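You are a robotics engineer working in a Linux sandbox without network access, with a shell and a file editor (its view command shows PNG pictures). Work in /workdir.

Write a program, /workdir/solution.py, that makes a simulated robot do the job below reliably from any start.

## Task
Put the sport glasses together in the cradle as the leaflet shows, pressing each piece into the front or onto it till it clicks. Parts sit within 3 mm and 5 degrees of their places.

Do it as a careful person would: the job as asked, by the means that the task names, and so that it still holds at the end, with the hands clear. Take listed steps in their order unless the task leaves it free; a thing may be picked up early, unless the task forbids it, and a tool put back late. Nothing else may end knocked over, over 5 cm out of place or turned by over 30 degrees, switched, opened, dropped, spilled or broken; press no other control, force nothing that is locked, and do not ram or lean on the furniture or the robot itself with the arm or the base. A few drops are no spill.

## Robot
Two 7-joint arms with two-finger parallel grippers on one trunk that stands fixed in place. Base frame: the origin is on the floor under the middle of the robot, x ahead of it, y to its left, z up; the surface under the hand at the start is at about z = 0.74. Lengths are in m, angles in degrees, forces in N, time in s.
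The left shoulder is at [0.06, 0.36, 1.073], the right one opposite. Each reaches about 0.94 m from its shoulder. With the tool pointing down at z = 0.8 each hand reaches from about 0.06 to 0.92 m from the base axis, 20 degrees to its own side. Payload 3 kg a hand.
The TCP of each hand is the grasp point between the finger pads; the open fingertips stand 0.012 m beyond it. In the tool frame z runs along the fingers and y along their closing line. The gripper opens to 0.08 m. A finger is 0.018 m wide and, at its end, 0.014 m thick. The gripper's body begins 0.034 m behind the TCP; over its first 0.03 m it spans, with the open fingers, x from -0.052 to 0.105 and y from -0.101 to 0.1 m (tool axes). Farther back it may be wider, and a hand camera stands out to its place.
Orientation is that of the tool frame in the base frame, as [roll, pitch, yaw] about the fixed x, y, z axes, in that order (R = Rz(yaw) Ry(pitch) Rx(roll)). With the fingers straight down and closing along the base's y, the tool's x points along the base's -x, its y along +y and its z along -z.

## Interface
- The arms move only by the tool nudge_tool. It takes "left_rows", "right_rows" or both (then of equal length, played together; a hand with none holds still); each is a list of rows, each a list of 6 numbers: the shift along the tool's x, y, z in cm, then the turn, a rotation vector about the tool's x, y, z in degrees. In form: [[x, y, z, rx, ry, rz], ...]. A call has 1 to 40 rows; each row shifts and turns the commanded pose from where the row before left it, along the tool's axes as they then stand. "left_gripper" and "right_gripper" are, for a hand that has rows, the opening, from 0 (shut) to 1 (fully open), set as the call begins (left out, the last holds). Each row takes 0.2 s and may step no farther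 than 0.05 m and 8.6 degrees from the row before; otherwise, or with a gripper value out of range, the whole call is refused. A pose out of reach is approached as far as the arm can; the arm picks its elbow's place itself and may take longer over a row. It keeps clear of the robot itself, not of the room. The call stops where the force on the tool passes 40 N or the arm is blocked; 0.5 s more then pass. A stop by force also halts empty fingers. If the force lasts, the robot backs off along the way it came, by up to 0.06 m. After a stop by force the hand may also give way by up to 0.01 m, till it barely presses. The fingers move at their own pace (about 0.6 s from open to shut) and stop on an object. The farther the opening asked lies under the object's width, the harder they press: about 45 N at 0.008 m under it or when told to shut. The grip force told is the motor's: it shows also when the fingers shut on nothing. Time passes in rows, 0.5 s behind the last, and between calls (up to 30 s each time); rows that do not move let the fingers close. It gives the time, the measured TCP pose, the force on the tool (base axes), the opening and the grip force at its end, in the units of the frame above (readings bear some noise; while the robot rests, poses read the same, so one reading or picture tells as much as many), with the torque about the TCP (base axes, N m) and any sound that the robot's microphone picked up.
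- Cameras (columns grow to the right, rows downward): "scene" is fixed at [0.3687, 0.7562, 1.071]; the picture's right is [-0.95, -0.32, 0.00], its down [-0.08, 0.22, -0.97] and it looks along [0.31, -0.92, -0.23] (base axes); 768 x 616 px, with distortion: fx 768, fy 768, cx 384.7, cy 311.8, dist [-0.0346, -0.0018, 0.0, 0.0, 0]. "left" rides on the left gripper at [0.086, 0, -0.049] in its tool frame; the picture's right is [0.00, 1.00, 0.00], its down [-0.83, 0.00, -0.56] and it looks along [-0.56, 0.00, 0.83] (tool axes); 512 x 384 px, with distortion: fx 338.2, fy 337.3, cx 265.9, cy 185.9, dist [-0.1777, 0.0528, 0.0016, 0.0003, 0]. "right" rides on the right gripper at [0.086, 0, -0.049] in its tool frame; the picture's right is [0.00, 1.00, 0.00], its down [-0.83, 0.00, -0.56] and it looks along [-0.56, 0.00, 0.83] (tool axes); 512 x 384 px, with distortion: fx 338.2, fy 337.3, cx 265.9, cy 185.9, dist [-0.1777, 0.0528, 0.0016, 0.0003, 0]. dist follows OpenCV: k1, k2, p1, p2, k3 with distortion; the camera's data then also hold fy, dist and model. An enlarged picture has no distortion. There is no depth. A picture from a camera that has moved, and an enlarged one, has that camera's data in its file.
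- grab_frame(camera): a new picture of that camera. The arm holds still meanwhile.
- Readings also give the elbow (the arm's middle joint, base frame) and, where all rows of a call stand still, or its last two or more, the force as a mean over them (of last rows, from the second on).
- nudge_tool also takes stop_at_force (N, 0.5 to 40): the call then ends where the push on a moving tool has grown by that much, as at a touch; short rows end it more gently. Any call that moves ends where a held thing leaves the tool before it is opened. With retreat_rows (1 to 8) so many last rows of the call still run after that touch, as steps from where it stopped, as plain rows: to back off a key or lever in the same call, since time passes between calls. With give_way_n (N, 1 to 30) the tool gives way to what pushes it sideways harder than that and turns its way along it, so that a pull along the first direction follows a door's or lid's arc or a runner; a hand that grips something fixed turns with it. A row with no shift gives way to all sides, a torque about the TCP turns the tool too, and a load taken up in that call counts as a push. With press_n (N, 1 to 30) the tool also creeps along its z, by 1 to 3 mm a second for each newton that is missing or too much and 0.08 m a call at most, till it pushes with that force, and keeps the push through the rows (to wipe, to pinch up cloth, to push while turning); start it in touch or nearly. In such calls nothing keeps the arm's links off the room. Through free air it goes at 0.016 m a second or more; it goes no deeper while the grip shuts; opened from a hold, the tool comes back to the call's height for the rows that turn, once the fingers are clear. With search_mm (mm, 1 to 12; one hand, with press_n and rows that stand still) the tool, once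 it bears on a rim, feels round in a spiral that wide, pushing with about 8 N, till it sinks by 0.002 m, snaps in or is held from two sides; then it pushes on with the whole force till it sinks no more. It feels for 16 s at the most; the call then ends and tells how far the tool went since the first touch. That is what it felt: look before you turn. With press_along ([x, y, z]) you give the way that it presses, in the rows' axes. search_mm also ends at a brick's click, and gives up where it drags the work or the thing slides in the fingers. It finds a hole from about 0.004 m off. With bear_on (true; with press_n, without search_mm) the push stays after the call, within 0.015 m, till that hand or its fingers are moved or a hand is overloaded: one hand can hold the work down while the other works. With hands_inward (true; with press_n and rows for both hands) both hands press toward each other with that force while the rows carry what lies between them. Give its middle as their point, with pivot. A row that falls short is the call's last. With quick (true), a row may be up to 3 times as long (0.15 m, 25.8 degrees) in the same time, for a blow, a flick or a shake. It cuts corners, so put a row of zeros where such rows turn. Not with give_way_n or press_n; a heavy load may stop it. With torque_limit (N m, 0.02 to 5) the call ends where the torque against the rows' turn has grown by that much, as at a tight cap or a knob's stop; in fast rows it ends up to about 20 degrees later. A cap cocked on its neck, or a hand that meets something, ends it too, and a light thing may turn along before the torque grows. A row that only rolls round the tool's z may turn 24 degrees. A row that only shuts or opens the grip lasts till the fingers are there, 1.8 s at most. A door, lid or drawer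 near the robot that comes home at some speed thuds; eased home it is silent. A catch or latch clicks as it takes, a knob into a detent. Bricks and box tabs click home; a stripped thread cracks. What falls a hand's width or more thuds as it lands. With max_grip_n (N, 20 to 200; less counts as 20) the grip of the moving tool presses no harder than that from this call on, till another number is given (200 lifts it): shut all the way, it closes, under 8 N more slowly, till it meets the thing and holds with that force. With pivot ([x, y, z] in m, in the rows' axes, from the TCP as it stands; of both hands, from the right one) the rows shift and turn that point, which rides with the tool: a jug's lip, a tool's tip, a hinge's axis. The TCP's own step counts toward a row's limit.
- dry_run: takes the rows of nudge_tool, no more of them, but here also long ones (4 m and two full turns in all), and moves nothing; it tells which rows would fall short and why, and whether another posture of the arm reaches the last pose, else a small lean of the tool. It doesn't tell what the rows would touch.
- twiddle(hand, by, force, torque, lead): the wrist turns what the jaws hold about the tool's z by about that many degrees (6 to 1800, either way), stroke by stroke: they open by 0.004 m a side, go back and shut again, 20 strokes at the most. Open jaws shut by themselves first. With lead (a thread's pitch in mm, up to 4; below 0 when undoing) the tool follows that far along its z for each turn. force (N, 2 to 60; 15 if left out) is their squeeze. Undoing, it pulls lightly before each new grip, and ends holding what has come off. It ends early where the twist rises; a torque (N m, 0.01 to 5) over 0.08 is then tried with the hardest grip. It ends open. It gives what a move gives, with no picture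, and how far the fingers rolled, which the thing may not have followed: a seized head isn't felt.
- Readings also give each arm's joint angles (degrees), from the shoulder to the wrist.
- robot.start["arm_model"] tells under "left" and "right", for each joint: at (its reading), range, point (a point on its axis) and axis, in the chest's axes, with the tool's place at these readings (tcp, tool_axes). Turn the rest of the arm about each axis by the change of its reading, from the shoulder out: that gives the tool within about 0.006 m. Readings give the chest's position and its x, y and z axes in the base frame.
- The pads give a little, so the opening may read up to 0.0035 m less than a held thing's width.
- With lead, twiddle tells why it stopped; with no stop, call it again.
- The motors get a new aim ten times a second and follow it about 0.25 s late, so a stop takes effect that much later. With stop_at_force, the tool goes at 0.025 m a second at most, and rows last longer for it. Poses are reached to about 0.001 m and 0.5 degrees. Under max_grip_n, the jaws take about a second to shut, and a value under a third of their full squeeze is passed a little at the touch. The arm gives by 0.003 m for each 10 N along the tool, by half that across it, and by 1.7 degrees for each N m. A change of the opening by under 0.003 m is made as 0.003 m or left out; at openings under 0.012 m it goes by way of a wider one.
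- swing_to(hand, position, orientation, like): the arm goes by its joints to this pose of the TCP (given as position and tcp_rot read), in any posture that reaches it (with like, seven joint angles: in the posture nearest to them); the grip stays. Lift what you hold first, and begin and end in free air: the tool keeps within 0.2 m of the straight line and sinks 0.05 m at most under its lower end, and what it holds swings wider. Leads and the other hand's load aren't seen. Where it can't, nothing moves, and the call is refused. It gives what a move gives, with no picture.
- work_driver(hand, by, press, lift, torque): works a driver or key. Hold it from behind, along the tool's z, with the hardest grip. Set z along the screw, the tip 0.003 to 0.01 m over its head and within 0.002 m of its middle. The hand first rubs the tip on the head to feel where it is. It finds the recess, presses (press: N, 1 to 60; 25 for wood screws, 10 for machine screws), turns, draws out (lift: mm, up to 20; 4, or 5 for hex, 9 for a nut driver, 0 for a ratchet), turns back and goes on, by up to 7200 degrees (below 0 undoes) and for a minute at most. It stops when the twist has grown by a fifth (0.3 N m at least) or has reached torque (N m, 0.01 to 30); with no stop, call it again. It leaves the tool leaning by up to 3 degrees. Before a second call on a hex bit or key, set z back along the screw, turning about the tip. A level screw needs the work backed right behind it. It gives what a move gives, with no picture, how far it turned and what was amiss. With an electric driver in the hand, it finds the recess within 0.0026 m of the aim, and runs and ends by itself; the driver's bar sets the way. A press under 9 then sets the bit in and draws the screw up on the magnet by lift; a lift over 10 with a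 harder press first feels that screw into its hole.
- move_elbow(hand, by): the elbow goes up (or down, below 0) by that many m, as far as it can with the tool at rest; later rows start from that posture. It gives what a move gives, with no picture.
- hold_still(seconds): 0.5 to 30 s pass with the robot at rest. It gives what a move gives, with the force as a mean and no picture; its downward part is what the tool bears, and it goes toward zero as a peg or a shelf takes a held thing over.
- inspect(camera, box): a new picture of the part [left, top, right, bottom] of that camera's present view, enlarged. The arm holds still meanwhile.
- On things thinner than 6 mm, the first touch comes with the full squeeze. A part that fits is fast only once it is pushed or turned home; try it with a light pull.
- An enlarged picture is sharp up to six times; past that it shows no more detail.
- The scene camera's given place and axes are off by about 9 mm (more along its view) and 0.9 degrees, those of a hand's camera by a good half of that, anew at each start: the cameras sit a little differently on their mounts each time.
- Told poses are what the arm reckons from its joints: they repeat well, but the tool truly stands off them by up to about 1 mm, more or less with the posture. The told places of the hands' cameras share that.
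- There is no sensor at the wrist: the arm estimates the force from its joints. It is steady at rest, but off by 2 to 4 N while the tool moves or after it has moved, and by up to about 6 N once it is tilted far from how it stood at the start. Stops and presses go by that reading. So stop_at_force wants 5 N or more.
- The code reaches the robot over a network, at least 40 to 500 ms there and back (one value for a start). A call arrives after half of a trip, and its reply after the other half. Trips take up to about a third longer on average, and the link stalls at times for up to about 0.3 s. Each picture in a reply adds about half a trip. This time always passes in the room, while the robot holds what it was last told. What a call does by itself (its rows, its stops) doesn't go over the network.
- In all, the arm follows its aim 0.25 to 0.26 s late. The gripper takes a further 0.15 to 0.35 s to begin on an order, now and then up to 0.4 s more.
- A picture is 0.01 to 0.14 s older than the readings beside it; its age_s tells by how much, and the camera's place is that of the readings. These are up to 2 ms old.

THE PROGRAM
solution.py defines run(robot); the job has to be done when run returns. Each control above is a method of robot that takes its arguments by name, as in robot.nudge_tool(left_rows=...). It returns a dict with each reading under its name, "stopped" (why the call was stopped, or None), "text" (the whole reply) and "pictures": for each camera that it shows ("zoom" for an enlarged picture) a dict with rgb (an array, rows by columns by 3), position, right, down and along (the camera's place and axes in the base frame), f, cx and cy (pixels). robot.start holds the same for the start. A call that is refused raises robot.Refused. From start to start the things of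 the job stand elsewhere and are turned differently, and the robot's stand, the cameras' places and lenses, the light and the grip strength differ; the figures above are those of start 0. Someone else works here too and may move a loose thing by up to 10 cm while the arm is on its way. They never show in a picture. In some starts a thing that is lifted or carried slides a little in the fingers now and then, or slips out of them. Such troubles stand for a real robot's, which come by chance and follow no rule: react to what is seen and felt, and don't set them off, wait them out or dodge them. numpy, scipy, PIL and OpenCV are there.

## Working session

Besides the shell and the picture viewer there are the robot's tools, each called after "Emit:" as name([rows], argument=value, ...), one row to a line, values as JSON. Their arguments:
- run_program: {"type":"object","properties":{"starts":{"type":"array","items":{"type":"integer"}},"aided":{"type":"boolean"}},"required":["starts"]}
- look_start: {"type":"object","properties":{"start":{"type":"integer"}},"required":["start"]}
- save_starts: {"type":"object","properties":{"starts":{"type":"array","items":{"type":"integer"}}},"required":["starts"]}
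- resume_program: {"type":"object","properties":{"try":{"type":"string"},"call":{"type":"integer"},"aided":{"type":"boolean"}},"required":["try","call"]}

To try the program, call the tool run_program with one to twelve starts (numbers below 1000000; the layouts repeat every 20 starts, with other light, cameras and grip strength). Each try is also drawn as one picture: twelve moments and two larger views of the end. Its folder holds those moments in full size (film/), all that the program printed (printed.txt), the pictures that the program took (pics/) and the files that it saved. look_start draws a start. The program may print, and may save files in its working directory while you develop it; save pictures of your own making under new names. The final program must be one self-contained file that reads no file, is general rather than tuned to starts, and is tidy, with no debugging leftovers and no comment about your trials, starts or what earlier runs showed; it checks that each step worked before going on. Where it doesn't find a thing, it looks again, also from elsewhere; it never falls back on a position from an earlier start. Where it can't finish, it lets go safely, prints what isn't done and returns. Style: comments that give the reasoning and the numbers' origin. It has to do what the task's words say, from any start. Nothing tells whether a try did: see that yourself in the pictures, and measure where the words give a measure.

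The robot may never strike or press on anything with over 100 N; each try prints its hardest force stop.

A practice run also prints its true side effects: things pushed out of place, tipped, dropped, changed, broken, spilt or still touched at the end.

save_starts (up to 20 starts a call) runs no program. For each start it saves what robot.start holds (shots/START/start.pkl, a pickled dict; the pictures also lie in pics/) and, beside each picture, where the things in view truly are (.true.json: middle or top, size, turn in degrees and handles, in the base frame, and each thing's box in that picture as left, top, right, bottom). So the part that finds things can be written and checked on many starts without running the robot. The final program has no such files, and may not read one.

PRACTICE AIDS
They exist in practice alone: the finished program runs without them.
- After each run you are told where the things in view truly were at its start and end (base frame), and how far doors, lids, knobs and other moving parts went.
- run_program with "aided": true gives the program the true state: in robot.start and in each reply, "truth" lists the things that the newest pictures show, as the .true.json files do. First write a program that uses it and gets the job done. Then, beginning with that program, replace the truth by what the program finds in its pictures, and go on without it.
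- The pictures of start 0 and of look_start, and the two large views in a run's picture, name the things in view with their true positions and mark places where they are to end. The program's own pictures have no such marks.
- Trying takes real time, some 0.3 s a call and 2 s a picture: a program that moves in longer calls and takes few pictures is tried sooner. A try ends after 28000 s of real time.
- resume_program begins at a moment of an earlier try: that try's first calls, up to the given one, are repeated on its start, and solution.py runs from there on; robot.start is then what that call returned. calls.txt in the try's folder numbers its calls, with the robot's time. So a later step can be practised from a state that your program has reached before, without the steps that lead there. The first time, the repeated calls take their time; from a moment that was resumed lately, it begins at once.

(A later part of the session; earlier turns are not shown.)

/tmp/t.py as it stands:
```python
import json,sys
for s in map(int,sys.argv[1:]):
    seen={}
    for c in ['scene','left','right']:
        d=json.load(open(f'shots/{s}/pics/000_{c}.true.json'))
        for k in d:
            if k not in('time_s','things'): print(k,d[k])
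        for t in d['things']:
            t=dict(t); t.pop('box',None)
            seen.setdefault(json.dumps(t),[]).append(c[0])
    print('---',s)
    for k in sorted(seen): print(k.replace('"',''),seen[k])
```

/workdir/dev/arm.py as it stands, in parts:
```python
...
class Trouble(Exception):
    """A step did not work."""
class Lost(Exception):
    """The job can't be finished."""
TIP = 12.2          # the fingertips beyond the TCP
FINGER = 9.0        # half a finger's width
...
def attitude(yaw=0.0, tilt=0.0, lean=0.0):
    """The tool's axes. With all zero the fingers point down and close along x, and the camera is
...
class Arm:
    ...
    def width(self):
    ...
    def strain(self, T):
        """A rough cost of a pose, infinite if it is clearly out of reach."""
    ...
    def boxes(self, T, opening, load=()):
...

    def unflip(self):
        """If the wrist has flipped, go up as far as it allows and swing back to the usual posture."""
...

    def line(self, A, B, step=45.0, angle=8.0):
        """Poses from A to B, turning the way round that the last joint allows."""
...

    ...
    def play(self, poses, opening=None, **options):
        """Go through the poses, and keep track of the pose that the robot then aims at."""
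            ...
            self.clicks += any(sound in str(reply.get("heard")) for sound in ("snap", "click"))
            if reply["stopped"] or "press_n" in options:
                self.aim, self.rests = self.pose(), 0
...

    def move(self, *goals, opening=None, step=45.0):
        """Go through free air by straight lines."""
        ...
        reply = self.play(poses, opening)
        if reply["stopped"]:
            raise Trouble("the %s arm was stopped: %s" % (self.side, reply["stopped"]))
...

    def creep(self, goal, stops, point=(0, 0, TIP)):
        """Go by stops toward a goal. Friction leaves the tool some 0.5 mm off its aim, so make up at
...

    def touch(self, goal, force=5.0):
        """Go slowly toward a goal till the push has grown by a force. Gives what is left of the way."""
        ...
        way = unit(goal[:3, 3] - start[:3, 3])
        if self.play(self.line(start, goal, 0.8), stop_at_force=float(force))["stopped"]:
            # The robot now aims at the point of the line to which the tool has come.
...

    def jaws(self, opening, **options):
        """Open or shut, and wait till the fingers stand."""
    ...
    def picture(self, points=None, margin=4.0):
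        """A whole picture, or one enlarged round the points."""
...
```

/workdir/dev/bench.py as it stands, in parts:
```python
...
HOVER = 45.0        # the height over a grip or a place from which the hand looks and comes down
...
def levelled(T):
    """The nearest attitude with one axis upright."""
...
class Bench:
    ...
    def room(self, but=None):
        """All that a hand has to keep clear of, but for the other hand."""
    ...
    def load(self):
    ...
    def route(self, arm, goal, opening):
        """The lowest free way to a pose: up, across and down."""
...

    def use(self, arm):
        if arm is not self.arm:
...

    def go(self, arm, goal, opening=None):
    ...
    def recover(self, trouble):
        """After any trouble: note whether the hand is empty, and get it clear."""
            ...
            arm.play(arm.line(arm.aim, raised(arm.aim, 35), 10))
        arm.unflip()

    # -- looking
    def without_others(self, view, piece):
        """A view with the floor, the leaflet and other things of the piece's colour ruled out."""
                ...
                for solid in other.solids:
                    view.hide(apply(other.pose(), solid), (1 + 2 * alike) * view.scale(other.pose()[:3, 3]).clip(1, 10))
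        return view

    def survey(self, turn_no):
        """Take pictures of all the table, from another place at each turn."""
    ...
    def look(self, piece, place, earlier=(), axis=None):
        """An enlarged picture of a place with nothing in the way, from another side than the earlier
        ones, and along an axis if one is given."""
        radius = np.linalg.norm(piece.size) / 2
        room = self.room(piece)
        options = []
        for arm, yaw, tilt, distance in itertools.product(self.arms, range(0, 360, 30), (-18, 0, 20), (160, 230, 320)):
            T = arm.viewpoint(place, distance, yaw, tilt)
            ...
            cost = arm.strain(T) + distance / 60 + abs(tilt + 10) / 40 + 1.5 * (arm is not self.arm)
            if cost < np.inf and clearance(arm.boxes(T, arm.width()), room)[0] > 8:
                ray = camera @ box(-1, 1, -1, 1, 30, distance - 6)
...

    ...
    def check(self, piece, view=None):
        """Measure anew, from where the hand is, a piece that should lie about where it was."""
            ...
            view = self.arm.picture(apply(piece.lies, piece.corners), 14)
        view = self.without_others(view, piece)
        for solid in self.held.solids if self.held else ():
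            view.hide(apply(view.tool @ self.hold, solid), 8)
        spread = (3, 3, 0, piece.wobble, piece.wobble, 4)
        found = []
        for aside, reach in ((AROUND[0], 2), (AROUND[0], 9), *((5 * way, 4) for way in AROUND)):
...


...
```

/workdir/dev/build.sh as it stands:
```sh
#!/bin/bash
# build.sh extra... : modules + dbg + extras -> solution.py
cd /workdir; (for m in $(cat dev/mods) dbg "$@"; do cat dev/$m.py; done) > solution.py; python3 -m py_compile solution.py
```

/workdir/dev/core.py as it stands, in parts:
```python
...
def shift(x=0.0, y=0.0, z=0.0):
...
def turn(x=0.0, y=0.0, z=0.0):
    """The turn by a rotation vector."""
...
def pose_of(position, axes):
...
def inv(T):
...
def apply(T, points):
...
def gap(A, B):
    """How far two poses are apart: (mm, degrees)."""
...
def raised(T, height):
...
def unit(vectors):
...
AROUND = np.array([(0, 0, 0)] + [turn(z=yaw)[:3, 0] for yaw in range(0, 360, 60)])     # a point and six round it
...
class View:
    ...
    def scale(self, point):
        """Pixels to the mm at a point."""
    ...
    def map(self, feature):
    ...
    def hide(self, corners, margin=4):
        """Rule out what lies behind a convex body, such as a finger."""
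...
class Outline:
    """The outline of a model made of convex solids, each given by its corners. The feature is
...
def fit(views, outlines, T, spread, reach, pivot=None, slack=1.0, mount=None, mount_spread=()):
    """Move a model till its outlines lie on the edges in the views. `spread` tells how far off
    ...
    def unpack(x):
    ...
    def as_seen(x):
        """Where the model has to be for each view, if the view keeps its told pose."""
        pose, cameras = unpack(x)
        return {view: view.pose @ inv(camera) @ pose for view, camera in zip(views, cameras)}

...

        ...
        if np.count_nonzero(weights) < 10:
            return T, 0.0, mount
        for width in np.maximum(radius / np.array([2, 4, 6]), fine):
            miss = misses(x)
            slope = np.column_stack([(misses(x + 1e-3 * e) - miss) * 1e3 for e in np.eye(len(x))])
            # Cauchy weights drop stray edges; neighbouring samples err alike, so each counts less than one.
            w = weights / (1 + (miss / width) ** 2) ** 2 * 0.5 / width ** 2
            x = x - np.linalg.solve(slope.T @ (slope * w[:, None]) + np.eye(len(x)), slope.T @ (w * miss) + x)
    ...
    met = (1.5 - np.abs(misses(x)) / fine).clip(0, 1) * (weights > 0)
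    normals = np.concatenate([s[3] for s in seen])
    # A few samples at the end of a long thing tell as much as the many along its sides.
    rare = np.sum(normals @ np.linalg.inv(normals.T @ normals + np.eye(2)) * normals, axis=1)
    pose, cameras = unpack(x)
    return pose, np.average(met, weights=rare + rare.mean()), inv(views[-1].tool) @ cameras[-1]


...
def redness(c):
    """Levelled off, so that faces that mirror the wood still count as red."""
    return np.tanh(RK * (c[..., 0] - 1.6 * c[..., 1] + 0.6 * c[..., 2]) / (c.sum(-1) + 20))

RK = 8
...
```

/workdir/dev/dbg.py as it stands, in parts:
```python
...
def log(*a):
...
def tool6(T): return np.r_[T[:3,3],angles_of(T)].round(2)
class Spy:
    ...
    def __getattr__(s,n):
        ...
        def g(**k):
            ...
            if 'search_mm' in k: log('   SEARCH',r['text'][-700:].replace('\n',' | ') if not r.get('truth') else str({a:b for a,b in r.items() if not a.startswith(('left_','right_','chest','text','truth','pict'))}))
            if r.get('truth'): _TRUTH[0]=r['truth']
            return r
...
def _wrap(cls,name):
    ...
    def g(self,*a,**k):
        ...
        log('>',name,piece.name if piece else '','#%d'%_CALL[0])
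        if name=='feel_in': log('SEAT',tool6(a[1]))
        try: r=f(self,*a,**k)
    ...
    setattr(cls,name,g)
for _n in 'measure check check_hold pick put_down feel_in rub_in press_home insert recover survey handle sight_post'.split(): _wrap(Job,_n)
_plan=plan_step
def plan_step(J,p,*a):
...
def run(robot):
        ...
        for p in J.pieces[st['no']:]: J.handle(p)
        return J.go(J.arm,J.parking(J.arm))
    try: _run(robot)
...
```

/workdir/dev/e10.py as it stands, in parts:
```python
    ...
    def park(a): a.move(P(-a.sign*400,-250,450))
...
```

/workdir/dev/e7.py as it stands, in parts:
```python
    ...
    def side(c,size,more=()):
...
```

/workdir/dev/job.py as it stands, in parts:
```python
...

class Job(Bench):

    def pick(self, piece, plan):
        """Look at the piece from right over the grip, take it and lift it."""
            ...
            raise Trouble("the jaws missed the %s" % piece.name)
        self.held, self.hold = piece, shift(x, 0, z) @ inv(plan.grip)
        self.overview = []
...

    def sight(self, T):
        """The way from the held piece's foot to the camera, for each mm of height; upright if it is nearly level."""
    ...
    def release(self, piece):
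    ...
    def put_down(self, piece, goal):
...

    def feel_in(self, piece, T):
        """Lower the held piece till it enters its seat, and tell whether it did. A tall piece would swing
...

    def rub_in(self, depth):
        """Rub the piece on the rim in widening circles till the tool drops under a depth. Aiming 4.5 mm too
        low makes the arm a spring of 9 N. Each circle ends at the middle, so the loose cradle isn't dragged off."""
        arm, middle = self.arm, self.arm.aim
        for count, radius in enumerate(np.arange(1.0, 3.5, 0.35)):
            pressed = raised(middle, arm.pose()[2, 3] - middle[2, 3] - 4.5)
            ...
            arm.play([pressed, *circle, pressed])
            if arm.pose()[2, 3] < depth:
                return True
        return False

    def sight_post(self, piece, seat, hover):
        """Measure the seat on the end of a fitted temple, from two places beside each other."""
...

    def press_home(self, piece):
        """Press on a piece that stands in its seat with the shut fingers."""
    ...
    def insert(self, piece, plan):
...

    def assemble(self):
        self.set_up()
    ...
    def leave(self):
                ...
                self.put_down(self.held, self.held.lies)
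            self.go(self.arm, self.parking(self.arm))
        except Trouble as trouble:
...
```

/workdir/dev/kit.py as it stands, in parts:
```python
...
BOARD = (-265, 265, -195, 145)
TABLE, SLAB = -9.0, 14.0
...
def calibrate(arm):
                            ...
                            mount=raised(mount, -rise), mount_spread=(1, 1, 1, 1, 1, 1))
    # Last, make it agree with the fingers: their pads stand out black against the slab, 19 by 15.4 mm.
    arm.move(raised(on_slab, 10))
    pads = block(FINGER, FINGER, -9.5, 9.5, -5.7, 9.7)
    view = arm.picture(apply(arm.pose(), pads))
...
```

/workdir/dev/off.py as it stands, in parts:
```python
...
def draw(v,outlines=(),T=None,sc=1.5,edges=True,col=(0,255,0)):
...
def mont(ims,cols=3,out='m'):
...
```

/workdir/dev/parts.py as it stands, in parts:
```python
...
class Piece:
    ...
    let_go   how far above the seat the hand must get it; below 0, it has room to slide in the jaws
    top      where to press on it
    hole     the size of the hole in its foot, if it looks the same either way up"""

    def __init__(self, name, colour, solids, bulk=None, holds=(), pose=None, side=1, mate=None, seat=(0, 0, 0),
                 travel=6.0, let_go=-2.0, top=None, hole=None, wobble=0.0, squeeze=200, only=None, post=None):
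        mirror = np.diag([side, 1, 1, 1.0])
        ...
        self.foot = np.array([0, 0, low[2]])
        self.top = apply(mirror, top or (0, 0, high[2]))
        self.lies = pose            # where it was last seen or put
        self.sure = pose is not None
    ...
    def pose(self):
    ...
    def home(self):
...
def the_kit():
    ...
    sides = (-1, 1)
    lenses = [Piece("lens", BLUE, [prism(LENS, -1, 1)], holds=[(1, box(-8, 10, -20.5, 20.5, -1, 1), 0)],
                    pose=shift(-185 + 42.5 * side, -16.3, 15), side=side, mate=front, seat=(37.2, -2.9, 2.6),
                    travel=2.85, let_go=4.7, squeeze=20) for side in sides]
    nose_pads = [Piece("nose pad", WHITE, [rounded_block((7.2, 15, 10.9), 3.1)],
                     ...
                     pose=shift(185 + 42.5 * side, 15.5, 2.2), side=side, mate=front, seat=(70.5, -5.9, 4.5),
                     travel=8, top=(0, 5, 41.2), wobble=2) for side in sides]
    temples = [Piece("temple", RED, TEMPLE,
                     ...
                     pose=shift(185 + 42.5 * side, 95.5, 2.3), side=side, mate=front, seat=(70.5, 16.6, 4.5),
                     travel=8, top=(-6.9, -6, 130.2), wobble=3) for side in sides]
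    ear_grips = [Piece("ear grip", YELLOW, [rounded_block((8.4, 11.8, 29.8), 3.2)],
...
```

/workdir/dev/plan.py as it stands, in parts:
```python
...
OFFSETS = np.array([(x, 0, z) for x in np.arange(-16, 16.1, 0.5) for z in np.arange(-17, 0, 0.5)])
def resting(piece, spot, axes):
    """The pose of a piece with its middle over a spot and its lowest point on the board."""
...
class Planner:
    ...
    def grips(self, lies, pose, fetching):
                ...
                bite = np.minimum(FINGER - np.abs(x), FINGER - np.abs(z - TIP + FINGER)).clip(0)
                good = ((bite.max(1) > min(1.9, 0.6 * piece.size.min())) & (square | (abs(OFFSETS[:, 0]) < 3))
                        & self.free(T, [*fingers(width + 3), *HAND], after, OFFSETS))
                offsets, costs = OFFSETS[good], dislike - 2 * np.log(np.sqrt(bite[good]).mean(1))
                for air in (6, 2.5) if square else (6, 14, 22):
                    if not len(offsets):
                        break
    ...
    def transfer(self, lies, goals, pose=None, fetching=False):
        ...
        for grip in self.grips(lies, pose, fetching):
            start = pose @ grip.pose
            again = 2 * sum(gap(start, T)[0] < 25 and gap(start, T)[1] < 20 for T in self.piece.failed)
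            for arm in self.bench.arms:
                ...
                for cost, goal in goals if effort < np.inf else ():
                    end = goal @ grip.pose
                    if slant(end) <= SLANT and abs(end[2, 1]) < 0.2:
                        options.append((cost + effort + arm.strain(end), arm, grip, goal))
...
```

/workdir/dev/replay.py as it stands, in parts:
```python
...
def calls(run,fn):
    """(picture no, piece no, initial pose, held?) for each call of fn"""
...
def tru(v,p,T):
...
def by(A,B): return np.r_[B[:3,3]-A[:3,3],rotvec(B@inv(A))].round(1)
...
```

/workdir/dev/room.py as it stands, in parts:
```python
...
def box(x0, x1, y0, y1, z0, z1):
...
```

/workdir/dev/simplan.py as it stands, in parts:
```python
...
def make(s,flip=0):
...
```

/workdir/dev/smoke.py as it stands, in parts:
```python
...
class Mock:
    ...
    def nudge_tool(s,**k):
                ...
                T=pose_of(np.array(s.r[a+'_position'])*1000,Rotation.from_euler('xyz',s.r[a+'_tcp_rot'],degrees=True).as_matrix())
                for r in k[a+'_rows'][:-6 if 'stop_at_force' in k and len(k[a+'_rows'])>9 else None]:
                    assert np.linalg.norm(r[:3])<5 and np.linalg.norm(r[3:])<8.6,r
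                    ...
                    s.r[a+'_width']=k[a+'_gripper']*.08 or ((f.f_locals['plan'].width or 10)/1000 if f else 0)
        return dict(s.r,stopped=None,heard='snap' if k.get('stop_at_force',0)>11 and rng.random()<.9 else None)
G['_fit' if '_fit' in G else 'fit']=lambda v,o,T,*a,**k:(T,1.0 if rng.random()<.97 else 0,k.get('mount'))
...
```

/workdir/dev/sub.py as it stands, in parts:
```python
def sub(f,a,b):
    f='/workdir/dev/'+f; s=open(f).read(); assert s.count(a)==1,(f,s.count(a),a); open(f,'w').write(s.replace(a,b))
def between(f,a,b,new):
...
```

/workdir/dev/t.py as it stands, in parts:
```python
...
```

View /workdir/v/m.png

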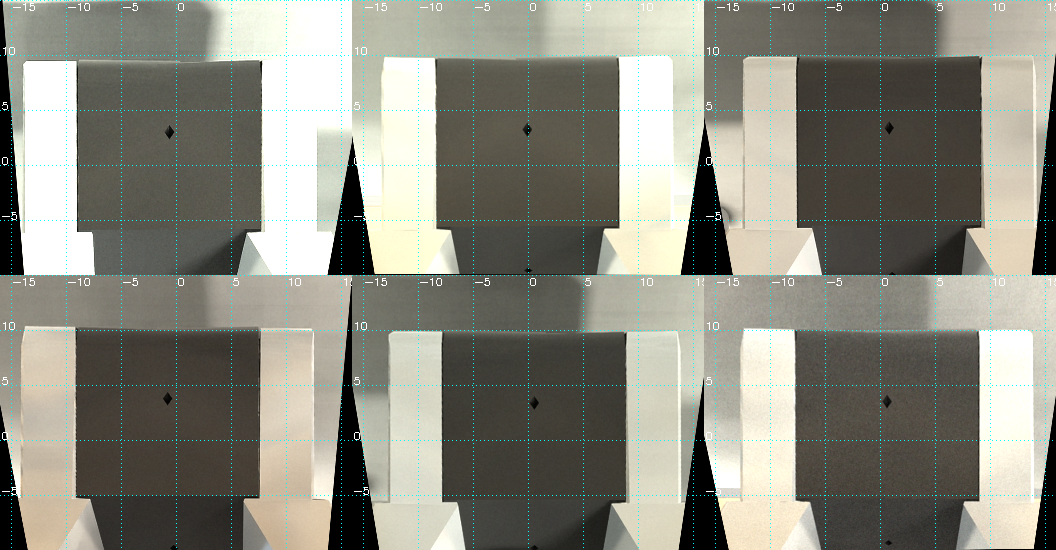

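```bash
cd /workdir/dev; cat > /tmp/e.py <<'E'
import sys; sys.path.insert(0,'/workdir/dev')
from sub import *
sub('core.py','np.tanh(RK *','np.tanh(8 *'); sub('core.py','\n\nRK = 8\n','')
sub('kit.py','19 by 15.4 mm','16.7 by 15.5 mm'); sub('kit.py','-9.5, 9.5, -5.7, 9.7','-8.35, 8.35, -5.6, 9.9')
# arm
between('arm.py','    def unflip','    def line(','''    def wound_up(self):
        """Whether the wrist has flipped, or the shoulder's joints have crept round toward their ends at 164."""
        joints = self.readings[self.side + "_joint angles"]
        return joints[5] < -5 or abs(joints[4]) > 150 or max(abs(joints[0]), abs(joints[2])) > 125

    def swing(self, goal):
        """Go by the joints to a pose, in about the posture of the start."""
        T = self.kit @ goal
        try:
            self.readings.update(self.robot.swing_to(
                hand=self.side, position=(T[:3, 3] / 1000).tolist(), like=[0, 0, 0, 125, 0, 55, 0],
                orientation=Rotation.from_matrix(T[:3, :3]).as_euler("xyz", degrees=True).tolist()))
            self.aim, self.rests = self.pose(), 0
        except self.robot.Refused as reason:
            print("The %s arm keeps its posture: %s" % (self.side, reason))

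''')
sub('arm.py','''if reply["stopped"] or "press_n" in options:''','''if reply["stopped"]:''')
sub('arm.py','def touch(self, goal, force=5.0):','def touch(self, goal, force=5.0, step=0.8):')
sub('arm.py','self.line(start, goal, 0.8)','self.line(start, goal, step)')
# bench
between('bench.py','    def use(self','    def go(','''    def park(self):
        """Take the hand away. High up there, a wound-up arm has room to swing back."""
        arm, parking = self.arm, self.parking(self.arm)
        way = self.route(arm, parking, arm.width())
        if way:
            arm.move(*way)
        else:
            arm.play(arm.line(arm.aim, raised(arm.aim, 380 - arm.aim[2, 3])))
        if arm.wound_up() or not way:
            arm.swing(parking)
        if gap(arm.aim, parking)[0] > 30:
            raise Trouble("the %s arm can't make room" % arm.side)

    def use(self, arm):
        if arm is not self.arm:
            self.park()
            self.arm = arm

    def unwind(self):
        if self.arm.wound_up():
            self.park()

''')
sub('bench.py','        arm.unflip()\n','        self.unwind()\n')
sub('bench.py','''                    view.hide(apply(other.pose(), solid), (1 + 2 * alike) * view.scale(other.pose()[:3, 3]).clip(1, 10))
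''','''                    view.hide(apply(other.pose(), solid), (1 + 2 * alike) * view.scale(other.pose()[:3, 3]).clip(1, 10))
        for solid in self.held.solids if self.held else ():
            view.hide(apply(view.tool @ self.hold, solid), 8)
''')
sub('bench.py','''        view = self.without_others(view, piece)
        for solid in self.held.solids if self.held else ():
            view.hide(apply(view.tool @ self.hold, solid), 8)
        spread = (3, 3, 0, piece.wobble, piece.wobble, 4)
''','''        view = self.without_others(view, piece)
        # A piece in a slot can lean but not turn.
        in_slot = piece.wobble and piece.lies[2, 2] > 0.95
        spread = (3, 3, 0, piece.wobble, piece.wobble, 0) if in_slot else (3, 3, 0, 0, 0, 4)
''')
sub('bench.py','''        radius = np.linalg.norm(piece.size) / 2
        room''','''        self.unwind()
        radius = np.linalg.norm(piece.size) / 2
        room''')
sub('bench.py','clearance(arm.boxes(T, arm.width()), room)[0] > 8:','clearance(arm.boxes(T, arm.width(), self.load()), room)[0] > 8:')
sub('bench.py','''        for arm, yaw, tilt, distance in itertools.product(self.arms, range(0, 360, 30), (-18, 0, 20), (160, 230, 320)):''','''        arms = [self.arm] if self.held else self.arms
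        distances = [d for d in (160, 230, 320) if d > 2.6 * radius]
        for arm, yaw, tilt, distance in itertools.product(arms, range(0, 360, 30), (-18, 0, 20), distances):''')
# parts
sub('parts.py','box(-8, 10, -20.5, 20.5, -1, 1)','box(7, 13, -20.5, 20.5, -1, 1)')
sub('parts.py','top=(0, 5, 41.2), wobble=2)','wobble=1, only=lambda p: p[:, 2] > 9)')
sub('parts.py','top=(-6.9, -6, 130.2), wobble=3)','wobble=3, only=lambda p: p[:, 2] > 20)')
sub('parts.py','        self.top = apply(mirror, top or (0, 0, high[2]))\n','')
sub('parts.py',' top=None,',''); sub('parts.py','    top      where to press on it\n','')
# plan
sub('plan.py','''(square | (abs(OFFSETS[:, 0]) < 3))''','''(square | (abs(OFFSETS[:, 0]) < 6))''')
sub('plan.py','''np.log(np.sqrt(bite[good]).mean(1))
''','''np.log(np.sqrt(bite[good]).mean(1))
                costs += 0 if square else (offsets[:, 0] / 3) ** 2
''')
sub('plan.py','''            start = pose @ grip.pose
            again''','''            likely = grip.pose @ shift(*grip.offsets[np.argmin(grip.costs)])
            start = pose @ likely
            again''')
sub('plan.py','end = goal @ grip.pose\n','end = goal @ likely\n')
E
python3 /tmp/e.py; cat > /tmp/q.py <<'E'
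import sys; sys.path.insert(0,'/workdir/dev')
from replay import *
from simplan import from_state
for run in R19[:4]:
  S=sorted(int(f[-8:-4]) for f in glob.glob('/workdir/runs/%s/state*'%run))
  for v,no,T,old in calls(run,'check'):
    n=int(v.name[1:])
    if run[-2:]=='t1' and n>690 or run[-2:]=='13' and n>900: continue
    J,_=from_state(run,max(s for s in S if s<n)); p=(J.pieces+[J.cradle])[no]
    if p.name[0] in 'nbel': continue
    p.lies=T; import simplan; sh=[]
    G=J.check.__func__.__globals__; f0=G['fit']
    def f(*a,**k): r=f0(*a,**k); sh.append(r[1]); return r
    G['fit']=f; J.check(p,v); G['fit']=f0
    print(run[9:],v.name,p.name[:4],'%.2f>%.2f'%(old[4],max(sh)),len(sh),by(old[3] if no<1 else T,p.lies),*(tru(v,p,p.lies) if no>0 else ()))
E
OMP_NUM_THREADS=1 python3 /tmp/q.py | sed -E 's/np.float64//g; s/ +/ /g; s/-?0\. /0 /g' | paste - -
```

```text
2 p0136 fron 0.76>0.78 9 [ 0 0 0 0 0 0.1]	2 p0150 crad 0.97>0.84 9 [0 0 0 0 0 0.]
2 p0163 fron 0.91>0.86 1 [0.1 0.2 0 0 0 0 ]	2 p0183 fron 0.90>0.53 9 [0.2 0.1 0 0 0 0.1]
2 p0196 fron 0.92>0.53 9 [0.3 0.3 0 0 0 0.4]	2 p0244 fron 0.88>0.52 9 [0.3 0.5 0 0 0 0.6]
2 p0257 fron 0.90>0.53 9 [0.1 0.1 0 0 0 0.2]	2 p0305 fron 0.92>0.59 9 [0.2 0.1 0 0 0 0.1]
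2 p0342 fron 0.96>0.68 9 [ 0.2 0 0 0 0 0 ]	2 p0355 fron 0.95>0.77 9 [ 0.2 0 0 0 0 -0.1]
2 p0472 fron 0.90>0.90 1 [-0.2 0.1 0 0 0 -0.1]	2 p0590 fron 0.96>0.96 1 [0.1 0 0 0 0 0 ]
2 p0787 fron 0.92>0.90 1 [-0.1 0.1 0 0 0 -0.2]	2 p0859 fron 0.98>0.90 1 [-0.1 -0.1 0 0 0 -0.1]
2 p0873 side 0.77>0.88 8 [ 0.4 -4.2 0 0 1.1 0 ] [-0.2 2.5 -1.2] 0 -1	2 p0877 side 0.73>0.89 1 [-0.6 -1.5 0 0.1 0.6 0 ] [ 0.1 3.2 -1.2] 0 -1
2 p0891 fron 0.90>0.95 1 [-0.2 0 0 0 0 0 ]	2 p0907 side 0.84>0.98 2 [ 2.2 -2.4 0 0.2 0.3 0 ] [-2.4 0.5 -0.8] 0 0
2 p0911 side 0.81>0.85 1 [-0.3 0.6 0 0 -0.3 0 ] [-2.1 -0.5 -0.7] 0 0	2 p0925 fron 0.85>0.88 1 [ 0 -0.1 0 0 0 -0.1]
2 p0940 temp 0.83>0.94 2 [ 2.7 -1.4 0 1.7 2.9 0 ] [-3.2 1.4 -0.9] 4 0	2 p0944 temp 0.84>0.93 1 [-1.7 -0.8 0 -0.6 1. 0 ] [-3. -1.4 -0.6] 4 0
2 p0958 fron 0.91>0.91 1 [0.1 0.1 0 0 0 0 ]	2 p0974 temp 0.72>0.80 9 [ 4.3 -3.9 0 0 -3.4 0 ] [-2.7 1.4 -1.1] 4 0
2 p0978 temp 0.69>0.82 9 [ 0.4 0 0 0.2 -0.3 0 ] [-2.5 0.2 -1. ] 4 0	2 p0992 fron 0.88>0.95 1 [-0.1 -0.1 0 0 0 -0.1]
9 p0142 fron 0.88>0.88 1 [ 0 0.1 0 0 0 0 ]	9 p0156 crad 0.93>0.86 1 [ 0.1 -0.1 0 0 0 0 ]
9 p0169 fron 0.94>0.93 1 [0 0.1 0 0 0 0 ]	9 p0189 fron 0.95>0.63 9 [ 0.1 -0.3 0 0 0 -0.3]
9 p0228 fron 0.95>0.61 9 [-0.1 0 0 0 0 0.2]	9 p0307 fron 0.87>0.92 1 [0.2 0.1 0 0 0 0.3]
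9 p0408 fron 0.88>0.90 1 [ 0.3 -0.1 0 0 0 0.1]	9 p0491 fron 0.90>0.81 9 [ 0.2 -0.2 0 0 0 -0.2]
9 p0601 fron 0.95>0.86 1 [ 0.1 -0.1 0 0 0 0.1]	9 p0616 side 0.89>0.88 1 [-1. 0.2 0 0 -0.1 0 ] [ 1.2 0.6 -0.5] 0 1
9 p0630 fron 0.93>0.93 1 [0 0.2 0 0 0 0 ]	9 p0647 side 0.90>0.83 9 [ 2.2 0.1 0 0 -1.1 0 ] [-2.2 1.2 0.9] 0 1
9 p0661 fron 0.86>0.82 9 [ 0 0.1 0 0 0 -0.1]	9 p0711 temp 0.70>0.77 9 [ 0 -1.3 0 0.1 3.5 0 ] [-1.6 2. 0.8] 4 1
9 p0715 temp 0.71>0.81 9 [ 0.2 1.9 0 1. -0.2 0 ] [-1.5 1.2 0.9] 4 1	9 p0729 fron 0.93>0.94 1 [-0.1 0 0 0 0 0 ]
9 p0745 temp 0.66>0.76 9 [ 0.6 -2. 0 -0.4 -2.9 0 ] [-1.1 2. 0.7] 4 1	9 p0749 temp 0.71>0.75 9 [ 0.9 -2.1 0 -1. -0.5 0 ] [-1.5 1.3 0.8] 4 1
9 p0763 fron 0.91>0.91 1 [0.1 0 0 0 0 0 ]	13 p0145 fron 0.89>0.96 1 [ 0.2 0.1 0 0 0 -0.2]
13 p0159 crad 0.94>0.92 1 [ 0.1 0 0 0 0 0 ]	13 p0172 fron 0.93>0.92 1 [-0.1 0.1 0 0 0 0 ]
13 p0192 fron 0.96>0.63 9 [ 0.1 -0.4 0 0 0 -0.4]	13 p0231 fron 0.93>0.57 9 [0.2 0.1 0 0 0 0 ]
13 p0343 fron 0.88>0.88 1 [0 0 0 0 0 -0.]	13 p0455 fron 0.98>0.97 1 [ 0.1 0 0 0 0 0 ]
13 p0569 fron 0.89>0.86 1 [-0.2 0 0 0 0 -0.2]	13 p0679 fron 0.77>0.72 9 [ 0 -0.2 0 0 0 0 ]
13 p0697 side 0.87>0.99 1 [-1.7 0.4 0 0 0.1 0 ] [ 0.8 0 -0.1] 0 0	13 p0711 fron 0.90>0.91 1 [-0.1 0 0 0 0 0 ]
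13 p0727 side 0.87>0.95 1 [-1.1 1. 0 0 0 0 ] [1.3 0.2 0 ] 0 0	13 p0741 fron 0.86>0.90 1 [ 0.1 0 0 0 0 -0.1]
13 p0828 temp 0.72>0.81 9 [-3.1 -2.3 0 -1.3 3.3 0 ] [ 1.2 1.4 -0.7] 4 0	13 p0832 temp 0.75>0.84 9 [-0.7 -1.2 0 -1.1 0.3 0 ] [ 1.2 -0.5 -0.7] 4 0
13 p0846 fron 0.85>0.96 1 [0 -0.1 0 0 0 0 ]	13 p0862 temp 0.68>0.80 9 [ 0.2 -1.7 0 0.3 -3.4 0 ] [ 0.4 0.6 -0.5] 4 0
13 p0866 temp 0.73>0.76 9 [ 0.2 -2.2 0 -0.6 -0.3 0 ] [ 0.8 1.1 -0.5] 4 0	13 p0880 fron 0.90>0.90 1 [-0.2 0 0 0 0 0.1]
1 p0156 fron 0.91>0.95 1 [ 0.1 0 0 0 0 0 ]	1 p0170 crad 0.92>0.81 9 [ 0.1 0 0 0 0 0 ]
1 p0183 fron 0.95>0.92 1 [-0.1 0.1 0 0 0 0 ]	1 p0207 fron 0.93>0.65 9 [ 0.1 -0.2 0 0 0 -0.1]
1 p0244 fron 0.96>0.69 9 [ 0.2 0 0 0 0 0 ]	1 p0321 fron 0.82>0.86 1 [ 0.4 0 0 0 0 0.1]
1 p0432 fron 0.90>0.90 1 [ 0.2 0 0 0 0 0 ]	1 p0553 fron 0.94>0.86 1 [ 0.1 -0.2 0 0 0 -0.1]
1 p0620 fron 0.98>0.88 1 [-0.2 -0.1 0 0 0 0 ]	1 p0634 side 0.89>0.91 1 [-0.9 -0.1 0 0.1 -0.2 0 ] [ 0.9 -0.1 0.5] 0 -1
1 p0648 fron 0.86>0.89 1 [0 0.2 0 0 0 0.1]	1 p0666 side 0.90>0.84 9 [ 0.9 2.9 0 -0.2 -1.5 0 ] [1. 0.2 0.5] 0 0
1 p0670 side 0.86>0.87 1 [ 0.9 0.9 0 0 -0.9 0 ] [ 0.7 -0.4 0.5] 0 0	1 p0684 fron 0.08>0.10 9 [-3.6 3.8 0 0 0 -2.7]
```

```bash
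cd /workdir/dev; cat > /tmp/q.py <<'E'
import sys; sys.path.insert(0,'/workdir/dev')
from replay import *
from simplan import from_state
ims=[]
for run,N in (('019_start2',(873,907,974)),('019_start9',(647,745,711))):
  S=sorted(int(f[-8:-4]) for f in glob.glob('/workdir/runs/%s/state*'%run))
  for v,no,T,old in calls(run,'check'):
    n=int(v.name[1:])
    if n not in N: continue
    J,_=from_state(run,max(s for s in S if s<n)); p=(J.pieces+[J.cradle])[no]
    p.lies=T; J.check(p,v); v.rgb*=1.4; ims.append(draw(v,p.outlines,p.lies,1.2)[:,200:420])
mont(ims,6)
E
OMP_NUM_THREADS=1 python3 /tmp/q.py
```

```text
(no output)
```

View /workdir/v/m.png

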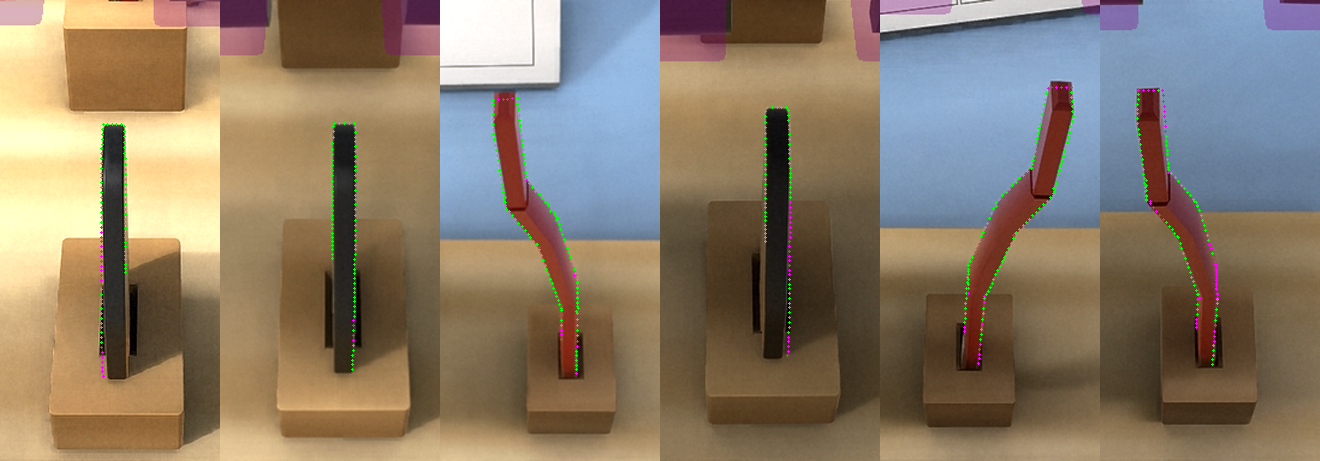

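```bash
cd /workdir/dev; cat > /tmp/e.py <<'E'
import sys; sys.path.insert(0,'/workdir/dev')
from sub import *
sub('parts.py','p[:, 2] > 9)','p[:, 2] > 8.1)')
sub('core.py','''            return T, 0.0, mount
''','''            return T, 0.0, mount
        # A few samples at the end of a long thing tell as much as the many along its sides.
        normals = np.concatenate([s[3] for s in seen])
        rare = np.sum(normals @ np.linalg.inv(normals.T @ normals + np.eye(2)) * normals, axis=1)
        worth = (1 + rare / rare.mean()) / 2
''')
sub('core.py','w = weights / (1 + (miss / width) ** 2) ** 2 * 0.5 / width ** 2','w = weights * worth / (1 + (miss / width) ** 2) ** 2 * 0.5 / width ** 2')
between('core.py','''    normals = np.concatenate([s[3] for s in seen])
    # A few''','    pose, cameras = unpack(x)\n    return pose, np','')
sub('core.py','weights=rare + rare.mean()','weights=worth')

between('job.py','        self.held, self.hold = piece, shift(x','    def sight(self','''        hold = shift(x, 0, z) @ inv(plan.grip)
        self.overview = []
        # A piece that jams in its stand would take the board along, from 16 N on.
        if arm.touch(raised(arm.aim, 20), 10, 2) > 2:
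            arm.jaws(plan.opening)
            raise Trouble("the %s is stuck" % piece.name)
        self.held, self.hold = piece, hold
        arm.move(raised(arm.aim, HOVER - 20), step=15)
        self.check_grip()
        piece.failed.pop()
        return True

    def check_grip(self):
        if self.arm.width() < 0.8:
            raise Trouble("the %s slipped out" % self.held.name)

    def check_hold(self, hover):
        """See how the piece's foot sits in the jaws, against the plain board before the cradle. One picture
        can't tell a shift along the line of sight, so the likeliest cause counts unless it fits badly: a temple
        swings about the pads, a lens slides along them, anything else slides down."""
        arm, piece = self.arm, self.held
        foot = apply(hover @ self.hold, piece.foot)
        behind = foot - self.sight(hover) * foot[2]
        self.go(arm, shift(y=-70 - behind[1]) @ hover)
        self.check_grip()
        T, high = arm.pose() @ self.hold, piece.foot[2] + (10 if piece.wobble else 40)
        view = arm.picture(apply(T, piece.corners[piece.corners[:, 2] < high]), 18)
        outline = Outline(piece.solids, piece.colour.feature, piece.colour.least, only=lambda p: p[:, 2] < high)
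        closing = view.tool[:3, 1]
        across = unit(np.cross(closing, T[:3, 2]))
        pads = pose_of(apply(view.tool, (0, 0, 6)), np.column_stack([across, closing, np.cross(across, closing)]))
        likely = {"temple": (0, 0.3, 0, 1, 4, 0.3), "lens": (4, 0.5, 0.3, 1, 0.5, 2)}.get(piece.name, (0.3, 0.5, 1, 1, 0.3, 0.5))
        found = []
        for (doubt, spread), reach in itertools.product(((0, likely), (0.2, (4, 0.5, 4, 1, 8, 2))), (2, 5, 12, 20)):
            seen, share, _ = fit([view], [outline], T, spread, reach, pads)
            found.append((share - doubt - 0.01 * gap(T, seen)[0], seen))
        share, seen = max(found, key=lambda f: f[0])
        if share > 0.3:
            self.hold = inv(view.tool) @ seen

''')
between('job.py','    def feel_in','    def rub_in','''    def push(self):
        """Press straight down, and tell whether it clicked. Push fits take up to 25 N, as stated."""
        arm, clicks = self.arm, self.arm.clicks
        for force in (27, 33):
            arm.play([raised(arm.aim, arm.pose()[2, 3] - arm.aim[2, 3])])      # the force counts from a slack arm
            arm.touch(raised(arm.aim, -38), force)
            if arm.clicks > clicks:
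                return True
        return False

    def feel_in(self, piece, T):
        """Lower the held piece till it enters its seat, and push it home. A tall piece would swing in
        the jaws or tip the glasses if it were rubbed about, so it is lifted and tried at spots all round."""
        arm, clicks, spots = self.arm, self.arm.clicks, list(SPOTS)
        for _ in range(len(spots) + 2):
            spot = shift(*spots[0]) @ T
            stops = [raised(spot, piece.travel + height) for height in (14, 8, 5, 2.5)]
            height = arm.touch(raised(arm.creep(spot, stops, apply(self.hold, piece.foot)), -5), 8) - 5
            self.check_grip()
            if height > piece.travel + 2:
                # The foot is lower than it seemed, so it is farther along the line of sight.
                T = shift(*self.sight(T) * (height - piece.travel)) @ T
            elif T[2, 3] > 100 and height > piece.travel - 3:
                spots.append(spots.pop(0))
            else:
                entered = -4 < height < piece.travel - 3 or height > 0 and self.rub_in(arm.pose()[2, 3] - 2.2)
                return arm.clicks > clicks or (entered or height > 0) and self.push()
            arm.move(raised(arm.aim, 5))
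        return False

''')
between('job.py','    def press_home','    def assemble','''    def lay_in(self, piece, T):
        """Lower the front or a lens as far as it or the fingers can go, and let go."""
        arm = self.arm
        aim = arm.creep(T, [raised(T, height) for height in (24, 18, 15, 12)], apply(self.hold, piece.foot))
        if arm.touch(raised(aim, -5), 8) - 5 > 7.5:
            raise Trouble("the %s did not go in" % piece.name)
        self.release(piece)
        piece.lies = piece.home()

    def press_lens(self, piece):
        """Press on a lens with the shut fingers; if it sits on the rim, rub it into its seat."""
        arm, clicks = self.arm, self.arm.clicks
        poses = [pose_of(apply(piece.home(), (0, 0, 1)), attitude(yaw, tilt)) @ shift(-FINGER if tilt else 0, 0, -TIP)
                 for yaw in range(0, 360, 30) for tilt in (0, -15)]
        poses = [T for T in poses if clearance(arm.boxes(raised(T, 3), 0), self.room(piece))[0] > 0]
        for T in sorted(poses, key=lambda T: arm.strain(T) + 30 * T[2, 2]):
            if self.route(arm, raised(T, HOVER), 0):
                self.go(arm, raised(T, HOVER), 0)
                arm.touch(raised(arm.creep(T, [raised(T, 12)]), -5))
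                if not self.push():
                    self.rub_in(arm.pose()[2, 3] - 1.5)
                    self.push()
                arm.move(raised(T, HOVER), step=15)
                break
        return arm.clicks > clicks

    def insert(self, piece, plan):
        arm = self.arm
        twin = turn(z=180 * (gap(piece.home(), plan.goal)[1] > 90))

        def tool_for(seat):
            return seat @ twin @ inv(self.hold)

        self.check_hold(raised(tool_for(piece.home()), HOVER))
        end = raised(tool_for(piece.home()), max(piece.let_go, 0) + 1.5)
        if clearance(arm.boxes(end, arm.width()), self.room())[0] < -1.5:
            raise Trouble("the %s has slid too far in the jaws" % piece.name)
        self.go(arm, raised(tool_for(piece.home()), HOVER))
        self.check_grip()
        if not piece.post and not self.check(piece.mate):
            raise Trouble("the %s is not where it was" % piece.mate.name)
        T = tool_for(self.sight_post(piece, piece.home(), arm.aim) if piece.post else piece.home())
        if piece.mate is self.cradle:
            self.lay_in(piece, T)
            if not self.check(piece, self.look(piece, piece.lies[:3, 3])) or gap(piece.lies, piece.home())[0] > 3:
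                raise Trouble("the front does not lie in the cradle")
            return
        if piece.let_go > 0:
            self.lay_in(piece, T)
        if not (self.press_lens(piece) if piece.let_go > 0 else self.feel_in(piece, T)):
            raise Trouble("the %s did not click" % piece.name)
        piece.fast = piece.sure = True
        if self.held:
            self.release(piece)

    def handle(self, piece, to_seat=True):
        """Take a piece to its seat, grip by grip, or just to the front of the board. After two misses a
        piece is put back and gripped anew, unless it can't stand by itself."""
        misses = 0
        for _ in range(14):
            try:
                for thing in (self.cradle, self.pieces[0], piece):
                    if not thing.sure and thing is not self.held:
                        self.find(thing)
                if not self.held:
                    misses = 0
                    self.unwind()
                    plan, seats = plan_step(self, piece, to_seat)
                    if not self.pick(piece, plan):
                        continue
                if misses >= 2 and not piece.wobble:
                    self.put_down(piece, piece.lies)
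                elif seats:
                    return self.insert(piece, plan)
                else:
                    self.put_down(piece, plan.goal)
                    if not to_seat:
                        return self.find(piece)
            except Trouble as trouble:
                misses += 1
                self.recover(trouble)
                if piece.fast:
                    return
        raise Lost("the %s could not be fitted" % piece.name)

''')
sub('job.py','''                entered = -4 < height < piece.travel - 3 or height > 0 and self.rub_in(arm.pose()[2, 3] - 2.2)
                return arm.clicks > clicks or (entered or height > 0) and self.push()
''','''                if height > piece.travel - 3:
                    self.rub_in(arm.pose()[2, 3] - 2.2)
                return arm.clicks > clicks or height > -4.5 and self.push()
''')
sub('job.py','''        arm, middle = self.arm, self.arm.aim
''','''        arm, middle, clicks = self.arm, self.arm.aim, self.arm.clicks
''')
sub('job.py','''            if arm.pose()[2, 3] < depth:
                return True
        return False
''','''            if arm.pose()[2, 3] < depth or arm.clicks > clicks:
                break
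''')
sub('job.py','self.go(self.arm, self.parking(self.arm))','self.park()')
sub('job.py','''class Job(Bench):
''','''# Where to try a piece round its seat: a honeycomb of 1.1 mm, for the chamfers catch from 0.8 mm off.
SPOTS = 1.1 * np.vstack([AROUND, 1.73 * apply(turn(z=30), AROUND[1:]), 2 * AROUND[1:]])


class Job(Bench):
''')
sub('dbg.py','rub_in press_home','rub_in lay_in press_lens push park')
sub('dbg.py',"if name=='feel_in'","if name in('feel_in','lay_in')")
sub('dbg.py',"            if r.get('truth'): _TR","            if n=='swing_to': log('   SWING #%d'%_CALL[0],r[k['hand']+'_joint angles'],r['stopped'])\n            if r.get('truth'): _TR")
sub('dbg.py',"J.go(J.arm,J.parking(J.arm))","J.park()")
E
python3 /tmp/e.py; ./build.sh; OMP_NUM_THREADS=1 timeout 500 python3 smoke.py 2 & OMP_NUM_THREADS=1 python3 simplan.py vl 2 9; cat > /tmp/q.py <<'E'
import sys; sys.path.insert(0,'/workdir/dev')
from simplan import *
J,p=from_state('019_start0',233); t=time.time(); pl,fin=plan_step(J,p)
print(p.name[:5],pl.arm.side[0],tool6(p.lies@pl.grip).round(),'->',tool6(pl.goal@pl.grip).round(),'G',pl.grip[:3,3].round(1),'w',pl.width,pl.opening,fin,'%.1fs'%(time.time()-t))
E
OMP_NUM_THREADS=1 python3 /tmp/q.py; wait
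```

```text
lens l [-241.  -16.   27.  -90.   15.    0.] -> [-51.   0.  33. -90.  15.   0.] G [-13.6   0.   11.8] w 41.0 53.0 True 0.5s
lens l [-128.  -16.   26.  -90.   -5.    0.] -> [ 52.   0.  32. -90.  -5.   0.] G [14.6  0.  10.9] w 41.0 53.0 True 0.6s
2 f: l:L l:L n: n: b: b: s: s: t: t: e: e: 1s
lens r [-242.  -16.   26.   90.   -5.    0.] -> [-52.   0.  32.  90.  -5.   0.] G [-14.6   0.   10.9] w 41.0 53.0 True 0.5s
lens r [-128.  -16.   26.   90.    5.    0.] -> [52.  0. 32. 90.  5.  0.] G [14.6  0.  10.9] w 41.0 53.0 True 0.7s
9 f: l:R l:R n: n: b: b: s: s: t:(e) t: e: e: 4s
nose  l [-10. 155.   6.   4. -20.   0.] -> [ -41. -154.   15. -135.  -20.    0.] G [-11.4   0.4  -0.9] w None 27.0 False 8.1s
Trying again: the nose pad did not click
Trying again: the nose pad did not click
Trying again: the nose pad did not click
Trying again: the nose pad did not click
Trying again: the nose pad did not click
Trying again: the nose pad did not click
Trying again: the nose pad did not click
Trying again: the nose pad did not click
Giving up: the nose pad could not be fitted. Not fitted: nose pad, nose pad, brow pad, brow pad, side shield, side shield, temple, temple, ear grip, ear grip.
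calls 426 real 15 ll----------
```

```bash
cd /workdir/dev; cat > /tmp/e.py <<'E'
import sys; sys.path.insert(0,'/workdir/dev')
from sub import *
sub('parts.py','box(7, 13, -20.5, 20.5, -1, 1)','box(-6, 8, -20.5, 20.5, -1, 1)')
sub('parts.py','travel=2.85, let_go=4.7','travel=11.5, let_go=11.5')
between('job.py','''        arm = self.arm
        aim = arm.creep(T, [raised(T, height) for height in (24''','            raise Trouble("the %s did not go in','''        if self.lower(piece, T) > max(piece.let_go, 0) + 3:
''')
between('job.py','''            spot = shift(*spots[0]) @ T''','''            if height > piece.travel + 2:''','''            height = self.lower(piece, shift(*spots[0]) @ T)
''')
sub('job.py','''    def push(self):''','''    def lower(self, piece, T):
        """Bring the held piece's foot down to a touch. Gives the height at which the tool stays over a pose."""
        stops = [raised(T, piece.travel + height) for height in (14, 8, 5, 2.5)]
        height = self.arm.touch(raised(self.arm.creep(T, stops, apply(self.hold, piece.foot)), -5), 8) - 5
        self.check_grip()
        return height

    def push(self):''')
sub('smoke.py',"stopped=None,heard","stopped='x' if k.get('stop_at_force',10)!=10 else None,heard")
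sub('smoke.py',"if 'stop_at_force' in k and","if k.get('stop_at_force',10)!=10 and")
E
python3 /tmp/e.py; ./build.sh; OMP_NUM_THREADS=1 timeout 500 python3 smoke.py 2 & OMP_NUM_THREADS=1 python3 simplan.py vl 2 9 0 18; wait
cat > randplan.py <<'E'
# planner on random scatter: randplan.py seed count
from simplan import *
seed,count=map(int,sys.argv[1:3])
def case(k):
    rng=np.random.default_rng(k); s=int(rng.integers(20)); J=make(s); J.leaflet=shift(0,rng.uniform(175,245),TABLE)@turn(z=rng.uniform(-8,8))
    loose=[p for p in J.pieces if p.hole]
    for p in loose: p.lies=None
    for p in loose:
        while True:
            c=np.array([rng.uniform(-280,350),rng.uniform(-218,195)]); F=turn(z=rng.uniform(0,360))@(turn(x=90) if p.name[0]=='b' else turn(y=90))
            if p.name[0]!='e' and rng.random()<.1: F=turn(z=rng.uniform(0,360))@turn(x=180*rng.integers(2))
            T=resting(p,c,F)
            if not(BOARD[0]<c[0]<BOARD[1] and BOARD[2]<c[1]<BOARD[3]): T=raised(T,TABLE)
            R=J.room(p); 
            if clearance(raised(T,.1)@p.bulk,R[:2])[0]>0 and clearance([b for h in(0,10,20) for b in raised(T,h)@p.bulk],R[2:])[0]>4: break
        p.lies=T; p.sure=True
    return s,J
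if __name__=='__main__':
 for k in range(seed,seed+count):
    s,J=case(k); o='%d/%d'%(k,s); t0=time.time()
    for p in J.pieces:
        if p is J.pieces[9]:
            for e in J.pieces[-2:]:
                if min(np.linalg.norm((e.lies-q.home())[:2,3]) for q in J.pieces[-2:])<140:
                    try: pl,_=plan_step(J,e,False); e.lies=resting(e,pl.goal[:2,3],levelled(pl.goal))
                    except Trouble: o+='(e!!%s)'%e.lies[:3,3].round()
        if p.hole: o+=' '+p.name[0]+':'
        for j in range(5 if p.hole else 0):
            try: pl,fin=plan_step(J,p)
            except Trouble as e: o+='!!%s'%p.lies[:3,3].round(); break
            J.arm=pl.arm; o+=pl.arm.side[0].upper()
            p.lies=resting(p,pl.goal[:2,3],levelled(pl.goal))
            if fin: break
        p.lies=p.home(); p.fast=p is not J.pieces[0]
    print(o,'%.0fs'%(time.time()-t0),flush=True)
E
OMP_NUM_THREADS=1 nohup nice python3 randplan.py 0 40 > /tmp/rand0.txt 2>&1 &
```

```text
lens l [-227.  -16.   25.  -90.    5.    0.] -> [-37.   0.  38. -90.   5.   0.] G [0.4 0.  9.9] w 41.0 53.0 True 0.5s
lens l [-142.  -16.   24.  -90.    0.    0.] -> [ 38.   0.  37. -90.   0.   0.] G [1. 0. 9.] w 41.0 53.0 True 0.5s
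2 f: l:L l:L n: n: b: b: s: s: t: t: e: e: 1s
lens r [-228.  -16.   24.   90.    0.    0.] -> [-38.   0.  37.  90.   0.   0.] G [-1.  0.  9.] w 41.0 53.0 True 0.4s
lens r [-142.  -16.   24.   90.    0.    0.] -> [38.  0. 37. 90.  0.  0.] G [1. 0. 9.] w 41.0 53.0 True 0.5s
9 f: l:R l:R n: n: b: b: s: s: t:(e) t: e: e: 3s
lens l [-227.  -16.   25.  -90.    5.    0.] -> [-37.   0.  38. -90.   5.   0.] G [0.4 0.  9.9] w 41.0 53.0 True 0.4s
lens l [-142.  -16.   24.  -90.    0.    0.] -> [ 38.   0.  37. -90.   0.   0.] G [1. 0. 9.] w 41.0 53.0 True 0.5s
0 f: l:L l:L n: n: b: b: s: s: t:(e) t: e: e: 3s
lens l [-227.  -16.   25.  -90.    5.    0.] -> [-37.   0.  38. -90.   5.   0.] G [0.4 0.  9.9] w 41.0 53.0 True 0.4s
lens l [-140.  -16.   24.  -90.    5.    0.] -> [ 40.   0.  37. -90.   5.   0.] G [2.3 0.  9.4] w 41.0 53.0 True 0.5s
18 f: l:L l:L n: n: b: b: s: s: t: t: e: e: 1s
calls 682 real 32 llnnbbssttee
```

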